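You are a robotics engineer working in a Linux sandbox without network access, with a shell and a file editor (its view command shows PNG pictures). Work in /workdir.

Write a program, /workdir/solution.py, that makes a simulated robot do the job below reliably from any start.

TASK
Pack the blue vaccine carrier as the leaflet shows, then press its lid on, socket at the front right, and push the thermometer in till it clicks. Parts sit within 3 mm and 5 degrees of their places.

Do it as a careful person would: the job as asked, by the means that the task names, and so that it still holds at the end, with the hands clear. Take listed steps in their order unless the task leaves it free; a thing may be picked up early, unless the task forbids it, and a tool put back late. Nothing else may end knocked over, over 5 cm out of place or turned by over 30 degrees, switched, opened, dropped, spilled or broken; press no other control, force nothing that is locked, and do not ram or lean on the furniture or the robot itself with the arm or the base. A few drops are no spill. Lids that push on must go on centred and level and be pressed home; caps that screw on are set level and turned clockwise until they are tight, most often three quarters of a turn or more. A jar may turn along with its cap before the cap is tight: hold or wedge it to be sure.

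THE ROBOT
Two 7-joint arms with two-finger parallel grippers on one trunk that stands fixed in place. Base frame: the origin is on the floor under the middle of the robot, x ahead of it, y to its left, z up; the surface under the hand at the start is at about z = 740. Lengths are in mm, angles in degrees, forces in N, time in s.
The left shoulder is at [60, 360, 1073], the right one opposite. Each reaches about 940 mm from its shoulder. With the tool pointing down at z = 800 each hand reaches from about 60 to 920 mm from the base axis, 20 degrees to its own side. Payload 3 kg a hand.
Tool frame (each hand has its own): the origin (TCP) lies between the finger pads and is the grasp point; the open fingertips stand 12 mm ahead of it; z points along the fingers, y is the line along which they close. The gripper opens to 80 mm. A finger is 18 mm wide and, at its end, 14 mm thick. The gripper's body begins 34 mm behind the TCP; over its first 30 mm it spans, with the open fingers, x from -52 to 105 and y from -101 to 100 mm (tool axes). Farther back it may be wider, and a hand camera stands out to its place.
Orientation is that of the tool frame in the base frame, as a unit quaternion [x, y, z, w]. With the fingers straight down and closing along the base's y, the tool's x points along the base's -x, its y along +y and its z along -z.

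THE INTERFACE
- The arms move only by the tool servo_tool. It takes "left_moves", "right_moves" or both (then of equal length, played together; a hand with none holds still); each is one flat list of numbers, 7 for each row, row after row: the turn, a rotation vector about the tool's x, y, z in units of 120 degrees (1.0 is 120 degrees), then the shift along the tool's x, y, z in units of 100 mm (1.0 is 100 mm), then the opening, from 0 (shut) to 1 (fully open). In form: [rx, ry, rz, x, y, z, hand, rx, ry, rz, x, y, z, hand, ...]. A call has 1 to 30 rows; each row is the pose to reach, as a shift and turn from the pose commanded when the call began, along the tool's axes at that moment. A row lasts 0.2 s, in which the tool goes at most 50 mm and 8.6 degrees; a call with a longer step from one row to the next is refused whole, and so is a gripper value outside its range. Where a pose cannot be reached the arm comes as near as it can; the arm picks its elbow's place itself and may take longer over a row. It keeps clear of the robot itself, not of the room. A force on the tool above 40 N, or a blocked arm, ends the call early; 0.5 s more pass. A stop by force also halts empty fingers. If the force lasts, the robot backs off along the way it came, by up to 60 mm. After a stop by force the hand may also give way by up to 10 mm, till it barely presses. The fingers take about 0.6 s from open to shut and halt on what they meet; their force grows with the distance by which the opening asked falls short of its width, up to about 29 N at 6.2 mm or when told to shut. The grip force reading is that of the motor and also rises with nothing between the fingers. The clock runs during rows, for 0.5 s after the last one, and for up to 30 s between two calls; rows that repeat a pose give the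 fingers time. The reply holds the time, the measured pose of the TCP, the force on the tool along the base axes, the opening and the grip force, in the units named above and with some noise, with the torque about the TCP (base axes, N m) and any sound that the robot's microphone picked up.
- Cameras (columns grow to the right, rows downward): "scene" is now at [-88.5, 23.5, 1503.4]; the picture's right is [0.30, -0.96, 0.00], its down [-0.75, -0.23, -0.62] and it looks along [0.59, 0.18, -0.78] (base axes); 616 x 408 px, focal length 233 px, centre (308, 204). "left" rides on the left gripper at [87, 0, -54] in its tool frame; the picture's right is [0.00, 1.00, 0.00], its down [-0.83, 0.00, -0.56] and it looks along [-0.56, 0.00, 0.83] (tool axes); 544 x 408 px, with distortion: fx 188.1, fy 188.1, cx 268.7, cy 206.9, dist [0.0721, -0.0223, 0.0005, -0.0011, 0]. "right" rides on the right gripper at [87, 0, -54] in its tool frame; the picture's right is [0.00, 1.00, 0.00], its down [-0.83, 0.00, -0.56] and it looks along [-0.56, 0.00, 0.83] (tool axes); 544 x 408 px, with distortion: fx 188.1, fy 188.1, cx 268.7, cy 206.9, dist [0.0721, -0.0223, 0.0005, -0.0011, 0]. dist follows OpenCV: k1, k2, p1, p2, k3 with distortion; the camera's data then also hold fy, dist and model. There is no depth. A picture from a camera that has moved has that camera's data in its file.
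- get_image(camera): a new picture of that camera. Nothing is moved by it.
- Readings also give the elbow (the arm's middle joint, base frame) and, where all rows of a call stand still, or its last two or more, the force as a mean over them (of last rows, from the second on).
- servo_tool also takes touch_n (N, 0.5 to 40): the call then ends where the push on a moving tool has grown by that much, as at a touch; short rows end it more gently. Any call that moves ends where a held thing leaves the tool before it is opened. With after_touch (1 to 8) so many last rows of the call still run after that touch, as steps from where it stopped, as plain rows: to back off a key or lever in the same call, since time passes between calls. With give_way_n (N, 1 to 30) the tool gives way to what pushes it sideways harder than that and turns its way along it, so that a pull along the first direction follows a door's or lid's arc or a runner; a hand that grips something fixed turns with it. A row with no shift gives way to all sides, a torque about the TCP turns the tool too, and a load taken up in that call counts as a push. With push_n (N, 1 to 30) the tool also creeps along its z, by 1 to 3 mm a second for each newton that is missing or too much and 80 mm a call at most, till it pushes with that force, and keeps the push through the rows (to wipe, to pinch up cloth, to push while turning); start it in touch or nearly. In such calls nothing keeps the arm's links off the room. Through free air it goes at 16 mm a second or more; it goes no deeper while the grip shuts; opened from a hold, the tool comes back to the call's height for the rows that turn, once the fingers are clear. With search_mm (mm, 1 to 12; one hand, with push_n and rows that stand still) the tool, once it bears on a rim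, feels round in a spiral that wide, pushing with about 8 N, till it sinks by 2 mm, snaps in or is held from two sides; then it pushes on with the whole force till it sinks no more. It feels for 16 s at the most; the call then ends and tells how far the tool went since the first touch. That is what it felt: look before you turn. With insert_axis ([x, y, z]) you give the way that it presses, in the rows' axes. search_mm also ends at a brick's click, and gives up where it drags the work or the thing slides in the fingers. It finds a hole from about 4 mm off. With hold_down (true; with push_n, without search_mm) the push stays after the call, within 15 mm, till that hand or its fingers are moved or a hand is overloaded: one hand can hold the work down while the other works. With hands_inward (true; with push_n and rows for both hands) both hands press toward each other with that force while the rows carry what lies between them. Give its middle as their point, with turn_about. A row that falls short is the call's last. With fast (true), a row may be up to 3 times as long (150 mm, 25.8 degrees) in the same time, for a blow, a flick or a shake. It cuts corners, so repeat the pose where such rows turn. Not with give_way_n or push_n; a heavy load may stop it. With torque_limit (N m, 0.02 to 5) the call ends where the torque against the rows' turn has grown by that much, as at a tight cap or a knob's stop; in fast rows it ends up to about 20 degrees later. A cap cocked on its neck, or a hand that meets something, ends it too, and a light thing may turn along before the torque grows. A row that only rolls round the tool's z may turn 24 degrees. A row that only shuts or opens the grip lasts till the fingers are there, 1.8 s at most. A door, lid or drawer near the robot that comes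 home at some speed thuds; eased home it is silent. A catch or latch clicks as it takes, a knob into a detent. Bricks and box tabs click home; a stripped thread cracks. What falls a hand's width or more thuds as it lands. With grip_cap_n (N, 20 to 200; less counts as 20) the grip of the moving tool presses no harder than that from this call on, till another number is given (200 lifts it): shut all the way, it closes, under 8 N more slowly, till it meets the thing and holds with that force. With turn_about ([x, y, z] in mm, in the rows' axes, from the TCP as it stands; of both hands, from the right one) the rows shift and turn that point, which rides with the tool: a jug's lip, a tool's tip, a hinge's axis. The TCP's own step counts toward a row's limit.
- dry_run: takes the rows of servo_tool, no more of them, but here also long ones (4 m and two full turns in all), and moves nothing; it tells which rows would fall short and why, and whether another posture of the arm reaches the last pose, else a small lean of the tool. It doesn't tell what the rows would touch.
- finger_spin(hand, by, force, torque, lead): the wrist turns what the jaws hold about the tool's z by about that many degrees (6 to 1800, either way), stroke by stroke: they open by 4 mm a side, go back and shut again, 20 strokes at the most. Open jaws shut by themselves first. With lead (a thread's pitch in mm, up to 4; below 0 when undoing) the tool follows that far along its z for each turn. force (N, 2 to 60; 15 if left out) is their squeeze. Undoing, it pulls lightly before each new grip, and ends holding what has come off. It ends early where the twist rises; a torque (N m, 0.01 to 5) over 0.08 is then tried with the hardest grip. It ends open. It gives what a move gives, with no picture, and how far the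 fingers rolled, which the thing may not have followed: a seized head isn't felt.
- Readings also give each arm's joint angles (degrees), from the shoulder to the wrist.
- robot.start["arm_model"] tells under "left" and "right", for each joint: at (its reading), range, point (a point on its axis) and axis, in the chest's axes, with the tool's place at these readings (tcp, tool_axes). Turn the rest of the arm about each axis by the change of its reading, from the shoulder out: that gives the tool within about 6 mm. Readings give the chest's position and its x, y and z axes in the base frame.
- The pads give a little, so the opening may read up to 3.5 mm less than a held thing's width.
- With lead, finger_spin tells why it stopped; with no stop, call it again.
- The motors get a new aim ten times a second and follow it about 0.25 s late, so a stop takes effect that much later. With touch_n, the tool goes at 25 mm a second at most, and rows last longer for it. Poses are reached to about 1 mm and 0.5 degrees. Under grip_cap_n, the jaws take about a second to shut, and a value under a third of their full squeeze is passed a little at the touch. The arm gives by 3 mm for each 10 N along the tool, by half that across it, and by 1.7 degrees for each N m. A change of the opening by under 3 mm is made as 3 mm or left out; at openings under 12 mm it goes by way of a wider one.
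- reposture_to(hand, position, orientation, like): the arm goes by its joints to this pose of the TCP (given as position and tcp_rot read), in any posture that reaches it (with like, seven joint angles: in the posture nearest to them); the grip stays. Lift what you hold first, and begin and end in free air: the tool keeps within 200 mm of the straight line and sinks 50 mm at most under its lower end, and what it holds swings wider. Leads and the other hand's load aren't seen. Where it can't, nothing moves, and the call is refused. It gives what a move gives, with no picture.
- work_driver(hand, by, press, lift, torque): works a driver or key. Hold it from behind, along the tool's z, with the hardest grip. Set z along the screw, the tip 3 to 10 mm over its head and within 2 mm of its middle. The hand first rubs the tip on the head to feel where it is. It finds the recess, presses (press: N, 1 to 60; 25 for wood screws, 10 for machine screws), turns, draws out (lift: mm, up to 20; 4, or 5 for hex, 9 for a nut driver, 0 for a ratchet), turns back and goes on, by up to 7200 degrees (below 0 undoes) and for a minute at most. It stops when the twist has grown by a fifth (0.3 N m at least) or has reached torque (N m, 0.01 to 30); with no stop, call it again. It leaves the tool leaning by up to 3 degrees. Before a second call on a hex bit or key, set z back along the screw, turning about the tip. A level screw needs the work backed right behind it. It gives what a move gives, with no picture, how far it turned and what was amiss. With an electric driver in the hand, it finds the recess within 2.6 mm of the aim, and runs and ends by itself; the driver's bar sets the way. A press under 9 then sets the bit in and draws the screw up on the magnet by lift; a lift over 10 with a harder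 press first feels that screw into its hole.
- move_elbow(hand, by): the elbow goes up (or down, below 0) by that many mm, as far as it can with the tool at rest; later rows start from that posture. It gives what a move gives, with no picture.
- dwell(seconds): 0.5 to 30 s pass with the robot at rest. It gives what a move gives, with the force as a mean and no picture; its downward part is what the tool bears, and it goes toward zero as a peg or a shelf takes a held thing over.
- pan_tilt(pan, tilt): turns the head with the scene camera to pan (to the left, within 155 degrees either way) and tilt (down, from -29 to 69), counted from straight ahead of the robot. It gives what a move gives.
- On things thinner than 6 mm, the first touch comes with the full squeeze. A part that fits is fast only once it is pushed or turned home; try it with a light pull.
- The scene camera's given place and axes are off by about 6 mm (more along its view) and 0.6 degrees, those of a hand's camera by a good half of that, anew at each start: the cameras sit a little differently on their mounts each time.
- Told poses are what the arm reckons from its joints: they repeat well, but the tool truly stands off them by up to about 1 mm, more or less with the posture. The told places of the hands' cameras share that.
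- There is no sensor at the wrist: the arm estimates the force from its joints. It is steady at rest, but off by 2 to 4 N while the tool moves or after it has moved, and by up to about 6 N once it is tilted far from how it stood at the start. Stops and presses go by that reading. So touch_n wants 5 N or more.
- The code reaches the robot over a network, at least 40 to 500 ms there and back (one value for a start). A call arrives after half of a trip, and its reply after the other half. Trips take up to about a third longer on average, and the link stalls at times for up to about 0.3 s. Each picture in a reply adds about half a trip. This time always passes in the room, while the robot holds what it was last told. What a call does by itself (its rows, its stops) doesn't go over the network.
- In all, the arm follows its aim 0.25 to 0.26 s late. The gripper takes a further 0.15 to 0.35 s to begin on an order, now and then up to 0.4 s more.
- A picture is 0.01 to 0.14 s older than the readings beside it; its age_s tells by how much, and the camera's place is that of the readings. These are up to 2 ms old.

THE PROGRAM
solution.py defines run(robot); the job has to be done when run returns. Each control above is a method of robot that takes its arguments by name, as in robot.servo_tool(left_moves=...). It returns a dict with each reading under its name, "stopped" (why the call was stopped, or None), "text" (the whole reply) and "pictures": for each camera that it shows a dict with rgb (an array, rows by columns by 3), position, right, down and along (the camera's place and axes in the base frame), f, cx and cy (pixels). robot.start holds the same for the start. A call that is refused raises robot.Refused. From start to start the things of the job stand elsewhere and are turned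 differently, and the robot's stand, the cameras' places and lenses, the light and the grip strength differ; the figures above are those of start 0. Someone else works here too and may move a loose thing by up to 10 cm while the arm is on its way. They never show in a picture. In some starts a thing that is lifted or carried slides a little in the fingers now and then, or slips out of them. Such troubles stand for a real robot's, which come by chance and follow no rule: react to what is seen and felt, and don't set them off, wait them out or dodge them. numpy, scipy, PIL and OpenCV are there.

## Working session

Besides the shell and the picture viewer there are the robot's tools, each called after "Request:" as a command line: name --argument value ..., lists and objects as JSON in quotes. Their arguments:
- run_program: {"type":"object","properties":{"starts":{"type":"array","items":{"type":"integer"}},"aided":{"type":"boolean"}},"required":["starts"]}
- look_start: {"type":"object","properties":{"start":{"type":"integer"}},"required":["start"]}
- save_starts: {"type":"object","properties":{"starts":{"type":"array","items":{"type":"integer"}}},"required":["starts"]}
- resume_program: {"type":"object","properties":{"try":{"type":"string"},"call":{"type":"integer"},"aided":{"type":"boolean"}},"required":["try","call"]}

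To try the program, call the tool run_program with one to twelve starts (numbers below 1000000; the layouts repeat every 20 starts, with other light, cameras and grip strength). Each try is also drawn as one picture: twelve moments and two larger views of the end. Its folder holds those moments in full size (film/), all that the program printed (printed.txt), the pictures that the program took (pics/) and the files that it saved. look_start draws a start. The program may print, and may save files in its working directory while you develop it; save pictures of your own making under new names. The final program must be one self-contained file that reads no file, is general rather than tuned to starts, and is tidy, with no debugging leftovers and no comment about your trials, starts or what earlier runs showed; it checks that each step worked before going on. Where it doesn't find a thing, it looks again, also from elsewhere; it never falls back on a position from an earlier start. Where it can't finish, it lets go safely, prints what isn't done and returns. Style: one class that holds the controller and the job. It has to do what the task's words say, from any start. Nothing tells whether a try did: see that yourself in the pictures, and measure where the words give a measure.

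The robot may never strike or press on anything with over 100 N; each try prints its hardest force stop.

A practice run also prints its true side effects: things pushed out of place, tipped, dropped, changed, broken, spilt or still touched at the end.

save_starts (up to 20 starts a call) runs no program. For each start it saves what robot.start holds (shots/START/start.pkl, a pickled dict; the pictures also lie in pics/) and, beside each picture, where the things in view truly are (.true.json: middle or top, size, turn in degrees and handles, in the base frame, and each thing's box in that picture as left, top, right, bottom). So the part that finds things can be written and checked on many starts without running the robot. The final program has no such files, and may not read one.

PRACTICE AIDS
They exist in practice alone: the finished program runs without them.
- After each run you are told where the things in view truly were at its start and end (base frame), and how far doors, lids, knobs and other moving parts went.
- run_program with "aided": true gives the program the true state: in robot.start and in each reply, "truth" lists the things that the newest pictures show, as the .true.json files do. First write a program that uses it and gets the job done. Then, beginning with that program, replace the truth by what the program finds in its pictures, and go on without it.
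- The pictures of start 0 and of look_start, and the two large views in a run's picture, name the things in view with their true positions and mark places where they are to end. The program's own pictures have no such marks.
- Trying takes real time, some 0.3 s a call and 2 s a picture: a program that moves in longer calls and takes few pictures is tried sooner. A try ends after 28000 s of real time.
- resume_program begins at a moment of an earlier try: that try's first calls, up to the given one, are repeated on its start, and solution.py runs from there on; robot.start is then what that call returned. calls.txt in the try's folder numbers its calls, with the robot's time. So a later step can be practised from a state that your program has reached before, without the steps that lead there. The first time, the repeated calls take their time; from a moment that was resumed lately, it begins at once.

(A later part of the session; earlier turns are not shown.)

View /workdir/pics/m.png

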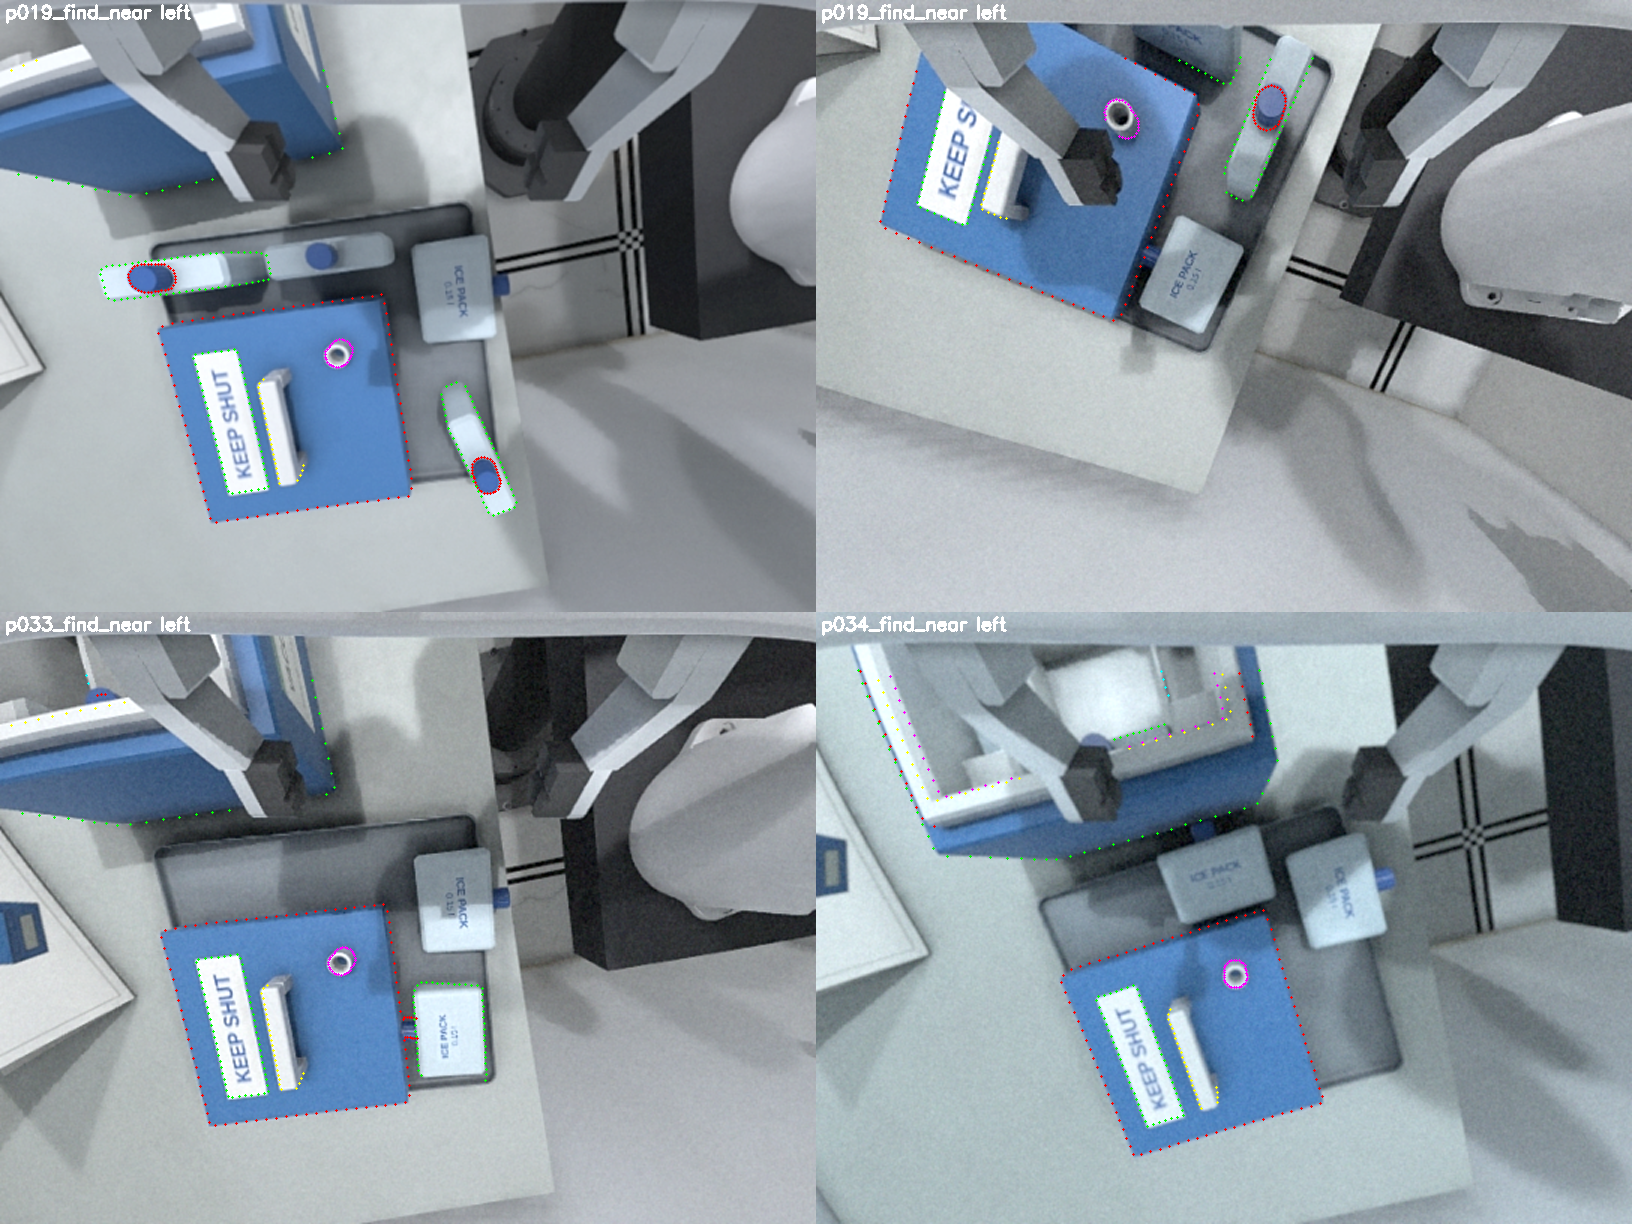

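```bash
cd /workdir && sed -n '/p39 plan/,$p' runs/016_start42/log.txt | grep -E "search|plan|not" | cut -c1-150 | head; grep -h RELEASE runs/01[0145]_*/log.txt | python3 -c "
import sys,re,numpy as np
E=np.array([[float(x) for x in re.findall(r'-?\d+\.?\d*',l.split('tool')[1])][:5] for l in sys.stdin]); E=E[np.abs(E[:,:2]).max(1)<8]
r=np.hypot(E[:,0],E[:,1]); print(len(E),'mean',E.mean(0).round(2),'std',E.std(0).round(2),'radial',np.sort(r)[-14:].round(1))"
```

```text
[319] p39 plan pack left 0.94 0.5 True [504.8 332.4 743.8]
[390] p45 search pack [(([436., 385.]), 107, 0.44), (([945., 322.]), 90, 0.37), (([903.,  14.]), 100, 0.36), (([1009.,   -3.]), 90, 0.35), (([849., 23
[409] p47 search pack [(([437., 386.]), 83, 0.61), (([435., 389.]), 103, 0.39), (([493., 302.]), 86, 0.33)]
[426] p49 search pack [(([438., 385.]), 88, 0.51), (([933., 132.]), 62, 0.45), (([885., 172.]), 47, 0.44), (([599., 240.]), 90, 0.39), (([491., 302.])
[444] p51 search pack [(([441., 384.]), 89, 0.42), (([885.,  25.]), 94, 0.41), (([946., 321.]), 90, 0.38), (([822., 141.]), 0, 0.37), (([951., 314.]),
[463] p53 search pack [(([440., 380.]), 80, 0.56), (([965., 314.]), 106, 0.42), (([428., 395.]), 75, 0.39), (([1017.,  292.]), 87, 0.36), (([1025.,  2
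[483] p55 search pack [(([437., 386.]), 83, 0.62), (([435., 389.]), 104, 0.37), (([553., 181.]), 90, 0.35)]
[500] p57 search pack [(([437., 385.]), 85, 0.54), (([934., 132.]), 62, 0.43), (([599., 241.]), 91, 0.37), (([879., 172.]), 41, 0.34), (([566., 224.])
[518] p59 search pack [(([438., 386.]), 85, 0.64), (([985.,  -2.]), 95, 0.48), (([973., 303.]), 106, 0.4), (([902.,  15.]), 100, 0.38), (([960., 281.]
113 mean [ 3.8000e-01 -5.0000e-02  0.0000e+00  8.1292e+02  4.4000e-01] std [0.68 0.64 0.   0.64 0.5 ] radial [1.4 1.4 1.4 1.4 1.4 1.4 1.5 1.5 1.6 1.7 1.8 2.1 2.2 2.8]
```

```bash
cd /workdir && wc -l src/*.py && cat build.py && cat src/a_geometry.py src/b_models.py
```

```text
  102 src/a_geometry.py
   46 src/b_models.py
  289 src/c_vision.py
   36 src/d_hand.py
  721 src/e_job.py
   62 src/z_dev.py
 1256 total
import sys,glob
parts=[f for f in sorted(glob.glob('/workdir/src/*.py')) if 'z_dev' not in f]
s=''.join(open(f).read() for f in parts)
sab=next((a[4:] for a in sys.argv if a.startswith('sab=')),None)
if 'final' not in sys.argv: s+=f'\nSAB={sab!r}\n'+open('/workdir/src/z_dev.py').read()
open('/workdir/solution.py','w').write(s); compile(s,'solution.py','exec'); print(len(s.splitlines()),'lines')
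from itertools import product
from types import SimpleNamespace

import cv2
import numpy as np
from numpy.linalg import inv, norm
from scipy.ndimage import gaussian_filter1d, maximum_filter, maximum_filter1d
from scipy.spatial.transform import Rotation


# ---------------------------------------------------------------- poses (4 x 4, mm and degrees)

DOWN = np.diag([-1.0, 1.0, -1.0])


def rot(axis, angle):
    return Rotation.from_euler(axis, angle, degrees=True).as_matrix()


def spin(vector):
    return Rotation.from_rotvec(vector, degrees=True).as_matrix()


def frame(place=(0, 0, 0), axes=np.eye(3)):
    pose = np.eye(4)
    pose[:3, :3], pose[:3, 3] = axes, place
    return pose


def upright(place, yaw=0.0):
    return frame(place, rot('z', yaw))


def tool(place, yaw=0.0, pitch=0.0):
    """Fingers down; a negative pitch lifts the camera's side."""
    return frame(place, rot('z', yaw) @ rot('y', -pitch) @ DOWN)


def nudge(step):
    """The pose for three shifts and a rotation vector."""
    return frame(step[:3], spin(step[3:6]))


def raised(pose, by):
    return frame((0, 0, by)) @ pose


def at_height(pose, z):
    return raised(pose, z - pose[2, 3])


def apply(pose, points):
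    return np.asarray(points, float) @ pose[:3, :3].T + pose[:3, 3]


def wrap(angle, period=360):
    return (angle + period / 2) % period - period / 2


def yaw_of(pose):
    return np.degrees(np.arctan2(pose[1, 0] - pose[0, 1], pose[0, 0] + pose[1, 1]))


def tilt_of(pose):
    return np.degrees(np.arccos(np.clip(pose[2, 2], -1, 1)))


def turn_of(pose):
    return Rotation.from_matrix(pose[:3, :3]).as_rotvec(degrees=True)


def heading(vector):
    return np.degrees(np.arctan2(vector[1], vector[0]))


def block(x0, x1, y0, y1, z0, z1):
    return np.array([[x, y, z] for x in (x0, x1) for y in (y0, y1) for z in (z0, z1)], float)


def drum(radius, z0, z1, x=0.0, y=0.0):
    angles = np.radians(np.arange(0, 360, 10))
    return np.array([[x + radius * np.cos(a), y + radius * np.sin(a), z] for a in angles for z in (z0, z1)])


def square(half, z0, z1):
    return block(-half, half, -half, half, z0, z1)


def all_round(points):
    return [points @ rot('z', angle).T for angle in (0, 90, 180, 270)]


def bevelled(hx, hy, z0, z1, bevel):
    return np.vstack([block(-x, x, -y, y, z0 + z, z1 - z)
                      for x, y, z in ((hx, hy - bevel, bevel), (hx - bevel, hy, bevel), (hx - bevel, hy - bevel, 0))])


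def turned(*rings):
    """A round body from (radius, height) pairs."""
    return np.vstack([drum(radius, z, z)[::2] for radius, z in rings])


# ---------------------------------------------------------------- the things, each with its origin at its foot

TABLE, TRAY = 740.0, 744.0
CUPS = [(x, y) for x in (-26, 26) for y in (-26, 26)]
SOCKET = (-60.0, -60.0)
COUNT = {'carrier': 1, 'lid': 1, 'pack': 4, 'rack': 1, 'vial': 4, 'foam': 1, 'dial': 1}
PERIOD = {'carrier': 90, 'lid': 360, 'pack': 180, 'rack': 90, 'vial': 1, 'foam': 90, 'dial': 1}

# Ways to rest: (tilt, height of the foot).
RESTS = {'carrier': [(0, TABLE)], 'lid': [(0, TRAY)], 'pack': [(0, TRAY)], 'rack': [(0, TRAY)], 'vial': [(0, TRAY)],
         'foam': [(0, TRAY)], 'dial': [(0, TRAY + 1), (41, TRAY + 3)]}
FALLEN = {'pack': [(35, TRAY + 8), (65, TRAY + 13), (90, TRAY + 14), (105, TRAY + 22)], 'vial': [(90, TRAY + 12)]}

# Convex bodies, for what hides what and for what the hand would meet.
SOLIDS = {
    'carrier': all_round(block(80.5, 92, -92, 92, 0, 137)) + all_round(block(90, 105, -105, 105, 0, 121))
               + all_round(block(50.5, 80, 50.5, 80, 0, 108)) + all_round(block(48, 50, -50, 50, 0, 54)),
    'pack': [block(-13.5, 13.5, -49, 49, 0, 66), drum(10, 66, 86)],
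    'rack': [square(46, 0, 4), drum(9, 62, 81), drum(4, 0, 62)] + [drum(16, 0, 24, *cup) for cup in CUPS],
    'vial': [drum(12, 0, 38), drum(10.7, 38, 54)],
    'foam': [square(78.5, 0, 13.5), drum(12, 0, 32)],
    'lid': [square(105, 0, 32), block(-8, 8, -50, 50, 0, 64), drum(11, 0, 50, *SOCKET)],
    'dial': [drum(23, 17, 29)],
}

# Convex shapes whose outlines show: (corners, colour channel, +1 or -1 if it is higher or lower inside, else 0).
OUTLINES = {
    'carrier': [(np.vstack([square(90.2, 121, 137), square(92.2, 132, 132)]), 'blue', -1),
                (square(104.85, 3.5, 122.3), 'blue', 1), (square(82.9, 137, 137), 'any', 0),
                (square(79.9, 132.5, 132.5), 'any', 0), (square(50.3, 53.5, 53.5), 'any', 0)],
    'pack': [(turned((10.1, 69.6), (10.1, 84.3), (9.6, 85.5)), 'blue', 1),
             (bevelled(13.4, 48.8, 0, 69.6, 3.4), 'any', 0)],
    'rack': [(square(45.55, 2.8, 4.8), 'yellow', 1), (drum(9.2, 63.3, 79.6), 'any', 0)]
            + [(drum(16.2, 24, 24, *cup), 'any', 0) for cup in CUPS],
    'vial': [(drum(10.6, 51, 53.1), 'red', 1), (turned((11.6, 0), (12.35, 2.5), (12.35, 31.5)), 'any', 0)],
    'foam': [(drum(11.9, 14.5, 31.5), 'light', 1), (bevelled(78.5, 78.5, 0, 14, 1), 'any', 0)],
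    'lid': [(square(105, 9, 32), 'blue', 1), (block(38.5, 80, -75, 75, 32.2, 32.2), 'blue', -1),
            (np.vstack([bevelled(7.9, 49.4, 50.3, 63.4, 1.5), block(-5.8, 5.8, -45, 45, 32, 32)]), 'blue', -1),
            (drum(10.75, 34.5, 49.9, *SOCKET), 'blue', -1)],
    'dial': [(drum(22.6, 28.4, 28.4), 'light', 0), (turned((22.4, 15.7), (23, 16.7), (23, 26), (22.4, 28.8)), 'any', 0)],
}

FINGER_SHAPES = [block(-9.5, 9.5, -1, 14, -8, 13),
                 np.vstack([block(-10, 10, 2, 15, -6, -6), block(-12, 12, 8, 30, -36, -36)])]
```

```bash
cd /workdir && cat src/c_vision.py
```

```text
# ---------------------------------------------------------------- pictures

def make_view(picture, mount, width):
    """A hand camera's picture with its colour channels and the part of it that the gripper leaves free."""
    left, _, right = np.linalg.svd(np.array([picture['right'], picture['down'], picture['along']]).T)
    told = frame(picture['position'], left @ right)
    light = (picture['rgb'].astype(np.float32) / 255) ** GAMMA
    view = SimpleNamespace(
        told=told, eye=told @ mount, focal=picture['f'], centre=np.array([picture['cx'], picture['cy']]),
        lens=picture['dist'], free=np.zeros(light.shape[:2], np.uint8),
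        colours=cv2.GaussianBlur(light, (0, 0), 0.6) + (DARK / 255) ** GAMMA)
    view.free[4:-36, 4:-4] = 1
    for shape in FINGER_SHAPES:
        for side in (1, -1):
            corners = apply(inv(CAMERA @ mount), (shape + (0, width / 2, 0)) * (1, side, 1))
            cv2.fillConvexPoly(view.free, cv2.convexHull(to_pixels(view, corners).astype(np.int32)), 0)
    view.free = cv2.erode(view.free, np.ones((5, 5), np.uint8))
    return view


CAMERA = frame((87, 0, -54), np.array([[0, 1, 0], [-0.8269, 0, -0.5624], [-0.5624, 0, 0.8269]]).T)
GAMMA, DARK = 2.2, 25
ZENITH = (0, 0, 1e6)
CHANNELS = {'light': (1 / 3, 1 / 3, 1 / 3), 'blue': (-1, 0, 1), 'red': (1, -1, 0), 'yellow': (0.5, 0.5, -1)}


def to_pixels(view, points):
    """Points in the camera's axes, seen through its lens."""
    x, y = np.moveaxis(points[..., :2] / np.maximum(points[..., 2:], 1.0), -1, 0)
    k1, k2, p1, p2, _ = view.lens
    r2 = np.minimum(x * x + y * y, 3.2)
    swell = 1 + k1 * r2 + k2 * r2 * r2
    return np.stack([x * swell + 2 * p1 * x * y + p2 * (r2 + 2 * x * x),
                     y * swell + p1 * (r2 + 2 * y * y) + 2 * p2 * x * y], -1) * view.focal + view.centre


def project(view, points):
    return to_pixels(view, (points - view.eye[:3, 3]) @ view.eye[:3, :3])


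def sample(image, pixels, order=cv2.INTER_LINEAR):
    return cv2.remap(image, pixels.astype(np.float32), None, order)


FACETS = np.array([rot('z', angle)[:, 0] for angle in range(0, 360, 30)] + [(0, 0, 1), (0, 0, -1)])
EXTENTS = {kind: np.array([(solid @ FACETS.T).max(0) for solid in solids]) for kind, solids in SOLIDS.items()}


def hidden(eye, points, kind, pose, margin):
    """Which points lie behind a thing that is grown by margin."""
    back = inv(pose)
    start = FACETS @ apply(back, eye)
    run = apply(back, points) @ FACETS.T - start + 1e-9
    share = (EXTENTS[kind][:, None] + margin - start) / run
    enter = np.where(run < 0, share, 0).max(-1)
    return (enter < np.minimum(np.where(run > 0, share, 1).min(-1), 1)).any(0)


def trace(view, kind, pose, others):
    """Visible points on a thing's outlines: their places on it, outward normals in the picture, outline numbers."""
    to_camera = inv(view.eye) @ pose
    points, tangents, numbers = [np.zeros((0, 3))], [np.zeros((0, 3))], [np.zeros(0, int)]
    for number, (corners, _, _) in enumerate(OUTLINES[kind]):
        seen = apply(to_camera, corners)
        if seen[:, 2].min() < 5:
            continue
        flat = seen[:, :2] / seen[:, 2:] * view.focal
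        ring = cv2.convexHull(flat.astype(np.float32), returnPoints=False)[:, 0]
        after = np.roll(ring, -1)
        lengths = norm(flat[after] - flat[ring], axis=1)
        count = int(np.clip(6 * lengths.sum() ** 0.42, 16, 120))
        along = np.interp((np.arange(count) + 0.5) / count * lengths.sum(), np.r_[0, lengths.cumsum()],
                          np.arange(len(ring) + 1))
        side = along.astype(int)
        step = corners[after[side]] - corners[ring[side]]
        points.append(corners[ring[side]] + (along % 1)[:, None] * step)
        tangents.append(step / norm(step, axis=1, keepdims=True))
        numbers.append(np.full(count, number))
    points, tangents, numbers = map(np.concatenate, (points, tangents, numbers))
    if len(points):
        world = apply(pose, points)
        keep = sample(view.free, project(view, world)[None], cv2.INTER_NEAREST)[0] > 0
        for other, place, margin in [(kind, pose, -1.2)] + [(*thing, 1.5) for thing in others]:
            keep[keep] = ~hidden(view.eye[:3, 3], world[keep], other, place, margin)
        points, tangents, numbers = points[keep], tangents[keep], numbers[keep]
    step = to_pixels(view, apply(to_camera, points + 0.3 * tangents)) - to_pixels(view, apply(to_camera, points))
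    return points, step[:, ::-1] * (1, -1) / (norm(step, axis=1, keepdims=True) + 1e-9), numbers


STRIDE = 0.5


def edge_profiles(view, kind, pixels, normals, numbers, reach):
    """Along each normal, to reach pixels either way: belief in an edge of the expected colour, and its steepness."""
    offsets = np.arange(-reach - 2 * STRIDE, reach + 2.5 * STRIDE, STRIDE)
    lines = pixels[:, None] + offsets[:, None] * normals[:, None]
    across = normals[:, None, ::-1] * (1, -1)
    colours = sum(sample(view.colours, lines + shift * across) for shift in (-1.6, -0.8, 0, 0.8, 1.6))
    level = gaussian_filter1d(colours, 10, axis=1, mode='nearest')
    fall = (colours[:, :-4] - colours[:, 4:]) / level[:, 2:-2] / GAMMA
    steep = norm(fall, axis=-1)
    strength = 0.7 * steep
    for number, (_, channel, sign) in enumerate(OUTLINES[kind]):
        if sign:
            strength[numbers == number] = np.maximum(fall[numbers == number] @ CHANNELS[channel] * sign, 0)
    belief = strength ** 2 / (strength ** 2 + FAINT ** 2)
    return belief, steep * belief


FAINT = 0.06


def measure(views, kind, pose, pivot, others, reach):
    """A thing's edge profiles in some views, and how far they move per step about the pivot and per step of the eye."""
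    found = []
    for view in views:
        points, normals, numbers = trace(view, kind, pose, others)
        if not len(points):
            continue
        seen = apply(inv(view.eye) @ pose, points)
        pixels = to_pixels(view, seen)
        slope = np.stack([((to_pixels(view, seen + 0.1 * axis) - pixels) * normals).sum(1) * 10
                          for axis in np.eye(3)], 1)
        own, arms = slope @ (inv(view.eye) @ pivot)[:3, :3], apply(inv(pivot) @ pose, points)
        rates = np.hstack([own, np.radians(np.cross(arms, own)), -slope, -np.radians(np.cross(seen, slope))])
        found.append((*edge_profiles(view, kind, pixels, normals, numbers, reach), rates, numbers))
    if not found:
        return None
    belief, steep, rates, numbers = map(np.concatenate, zip(*found))
    return SimpleNamespace(belief=belief, steep=steep, rates=rates, numbers=numbers)


def best_guess(edges, spread):
    """The step within spread that lays the outlines on the most edges, by a narrowing random search."""
    random = np.random.default_rng(0)
    rates = edges.rates[:, :6]
    peaks = edges.belief * (edges.steep >= maximum_filter1d(edges.steep, 5))
    middle, rows = (peaks.shape[1] - 1) / 2, np.arange(len(peaks))
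    pool, scale = np.zeros((1, 6)), spread
    for blur in (4.0, 2.5, 1.5):
        table = gaussian_filter1d(maximum_filter1d(peaks, int(blur) // 2 * 2 + 1), blur / 2)
        table[:, [0, -1]] = 0
        steps = np.vstack([pool, pool[random.integers(len(pool), size=900)] + random.normal(size=(900, 6)) * scale])
        columns = np.clip(steps @ rates.T / STRIDE + middle + 0.5, 0, 2 * middle).astype(int)
        score = table[rows, columns].mean(1) - 0.004 * ((steps / (spread + 1e-9)) ** 2).sum(1)
        pool = steps[np.argsort(-score)[:12]]
        scale = np.minimum(scale, 0.25 * blur / (np.abs(rates).mean(0) + 1e-9))
    return pool[0]


def nearest_edges(edges):
    """Offset of the steepest edge in each profile, and the belief in it."""
    rows, width = np.arange(len(edges.steep)), edges.steep.shape[1]
    top = edges.steep.argmax(1)
    inner = np.clip(top, 1, width - 2)
    before, peak, after = (edges.steep[rows, inner + k] for k in (-1, 0, 1))
    fine = np.clip(0.5 * (before - after) / np.minimum(before - 2 * peak + after, -1e-9), -1, 1)
    return (inner + fine - (width - 1) / 2) * STRIDE, edges.belief[rows, inner] * (top == inner)


def best_step(edges, mean, spread):
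    """The step, about mean and within spread, that lays the outlines on their edges, by robust least squares.

    Blur makes outlines look a little larger or smaller than they are, so each may also swell as a whole.
    """
    offsets, trust = nearest_edges(edges)
    rates = edges.rates[:, :len(mean)]
    scaled = np.hstack([rates * spread, SWELL * np.eye(edges.numbers.max() + 1)[edges.numbers]])
    wanted, weights = offsets - rates @ mean, trust
    for _ in range(6):
        step = np.linalg.solve(scaled.T * weights @ scaled + STIFF * np.eye(scaled.shape[1]), scaled.T * weights @ wanted)
        weights = trust / (1 + ((wanted - scaled @ step) / 0.5) ** 2)
    return mean + step[:len(mean)] * spread


SWELL, STIFF = 0.6, 1.5


def fit(views, kind, guess, spread, others=(), pivot=None, reaches=(14, 6, 2.5, 2), stress=0.5):
    """Lay a thing's outlines on the edges, its pose free by spread along and about the pivot's axes.

    Gives the pose and how well it fits: the share of the visible points that have an edge, as a geometric mean
    of the first outline (weighted by stress) and all the others.
    """
    pivot = upright(apply(guess, anchor(kind))) if pivot is None else pivot
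    own, spread, step = inv(pivot) @ guess, np.array(spread, float), np.zeros(6)
    for reach in reaches:
        edges = measure(views, kind, pivot @ nudge(step) @ own, pivot @ nudge(step), others, reach)
        if edges is None:
            return guess, 0.0
        if reach > 3:
            near = 0.4 * reach / (np.abs(edges.rates[:, :6]).mean(0) + 1e-9)
            step = step + best_guess(edges, np.minimum(spread, near))
        else:
            step = step + best_step(edges, -step, spread)
    offsets, trust = nearest_edges(edges)
    hits, main = trust * (np.abs(offsets) < 1.0), edges.numbers == 0
    fit.parts = [hits[part].sum() / (part.sum() + 6) for part in (main, ~main)]
    return pivot @ nudge(step) @ own, float(fit.parts[0] ** stress * fit.parts[1] ** (1 - stress))


def calibrate(views, carrier):
    """How a camera truly sits on its mount, and the carrier's pose, from several views of the carrier."""
    spread, step = np.array([30, 30, 0, 0, 0, 10, 2.5, 2.5, 2.5, 0.35, 0.35, 0.35]), np.zeros(12)
    for reach in (10, 7, 5, 3, 2, 2, 2):
        pose = carrier @ nudge(step)
        edges = measure(views, 'carrier', pose, pose, (), reach)
        if reach > 2:
            edges.belief[edges.numbers > 1] = 0
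        step = step + best_step(edges, -step, spread)
        for view in views:
            view.eye = view.told @ nudge(step[6:])
    return nudge(step[6:]), carrier @ nudge(step)


def refit(view, kind, guess, spread, others=(), pivot=None, stress=0.5):
    """As fit, for a thing that is most likely where it was: a far-off pose is taken only if it fits clearly better."""
    near = fit([view], kind, guess, spread, others, pivot, (3, 2.5, 2, 2), stress)
    far = fit([view], kind, guess, spread, others, pivot, (20, 10, 5, 2.5, 2, 2), stress)
    return far if far[1] > near[1] + 0.03 else near


def anchor(kind):
    """The middle of the top of a thing's first outline."""
    return np.array([0, 0, OUTLINES[kind][0][0][:, 2].max()])


def likely_spots(view, kind, area, others):
    """Free places (and yaws) where the picture, laid flat at a thing's height, has the colour pattern of its top."""
    cell, channel = 2.5, OUTLINES[kind][0][1]
    xs, ys = np.meshgrid(np.arange(*area[:2], cell), np.arange(*area[2:], cell))
    places = np.dstack([xs, ys, np.full(xs.shape, TRAY + anchor(kind)[2])])
    pixels = project(view, places)
    shown = (sample(view.free, pixels, cv2.INTER_NEAREST) > 0) & ((places - view.eye[:3, 3]) @ view.eye[:3, 2] > 20)
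    flat = np.log(sample(view.colours, pixels) + 1e-6) @ np.float32(CHANNELS[channel]) / GAMMA
    flat = np.tanh(4 * (cv2.GaussianBlur(flat, (0, 0), 1.2) - cv2.GaussianBlur(flat, (0, 0), 4))) * shown
    half = int(max(norm(corners[:, :2], axis=1).max() for corners, name, _ in OUTLINES[kind] if name == channel) / cell) + 10
    yaws = np.arange(0, PERIOD[kind], 5) if half > 25 else [0]
    scores = []
    for yaw in yaws:
        pattern = np.zeros((2 * half + 1,) * 2, np.float32)
        for corners, name, sign in OUTLINES[kind]:
            if name == channel:
                shape = np.round((corners @ rot('z', yaw).T)[:, :2] / cell + half).astype(np.int32)
                pattern += cv2.fillConvexPoly(np.zeros_like(pattern), cv2.convexHull(shape), sign or 1)
        pattern = cv2.GaussianBlur(pattern, (0, 0), 1.5) - cv2.GaussianBlur(pattern, (0, 0), 4)
        scores.append(cv2.filter2D(flat, -1, pattern / np.abs(pattern).sum(), borderType=cv2.BORDER_CONSTANT))
    best = np.max(scores, 0)
    peaks = np.argwhere((best == maximum_filter(best, 9)) & (best > 0.05))
    for thing in others:
        spots = places[tuple(peaks.T)]
        peaks = peaks[~hidden(view.eye[:3, 3], spots, *thing, 3.0) & ~hidden(ZENITH, spots * (1, 1, 0), *thing, 3.0)]
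    peaks = sorted(map(tuple, peaks), key=lambda peak: -best[peak])[:4 + 2 * COUNT[kind]]
    return [(places[peak], yaws[int(np.argmax([score[peak] for score in scores]))] if half > 25 else None)
            for peak in peaks]


def search(views, kind, area, others, rests, play=0):
    """Every thing of a kind that the views show in an area, resting about in one of the given ways; the best first."""
    found, tried = [], []
    slack = play * np.array([0, 0, 3, 6, 6, 0])
    for view in views:
        eye = view.eye[:3, 3]
        for spot, seen_yaw in likely_spots(view, kind, area, others):
            if any(norm(spot - other) < 8 for other in tried):
                continue
            tried.append(spot)
            for tilt, foot in rests:
                rest = frame((0, 0, foot), rot('y', tilt))
                top = apply(rest, OUTLINES[kind][0][0].mean(0) if play else anchor(kind))
                place = eye + (spot - eye) * (top[2] - eye[2]) / (spot[2] - eye[2])
                yaws = np.arange(0, 360 if tilt else PERIOD[kind], 20) if tilt or seen_yaw is None else [seen_yaw]
                tries = [fit(views, kind, upright(place, yaw) @ frame(-top) @ rest, slack + (4, 4, 1.5, 0, 0, 6),
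                             others, reaches=(7, 2.5)) for yaw in yaws]
                pose = max(tries, key=lambda one: one[1])[0]
                pose, quality = fit(views, kind, pose, slack + (3, 3, 1, 0, 0, 3), others, reaches=(3, 2.5, 2))
                found.append((pose, quality * (0.85 if tilt else 1.0)))
    return distinct(kind, found)


def distinct(kind, found):
    """The best of those fits that stand for one and the same thing, the best first."""
    kept = []
    for pose, quality in sorted(found, key=lambda one: -one[1]):
        if all(norm(apply(pose, anchor(kind)) - apply(other, anchor(kind))) > 18 for other, _ in kept):
            kept.append((pose, quality))
    return kept
```

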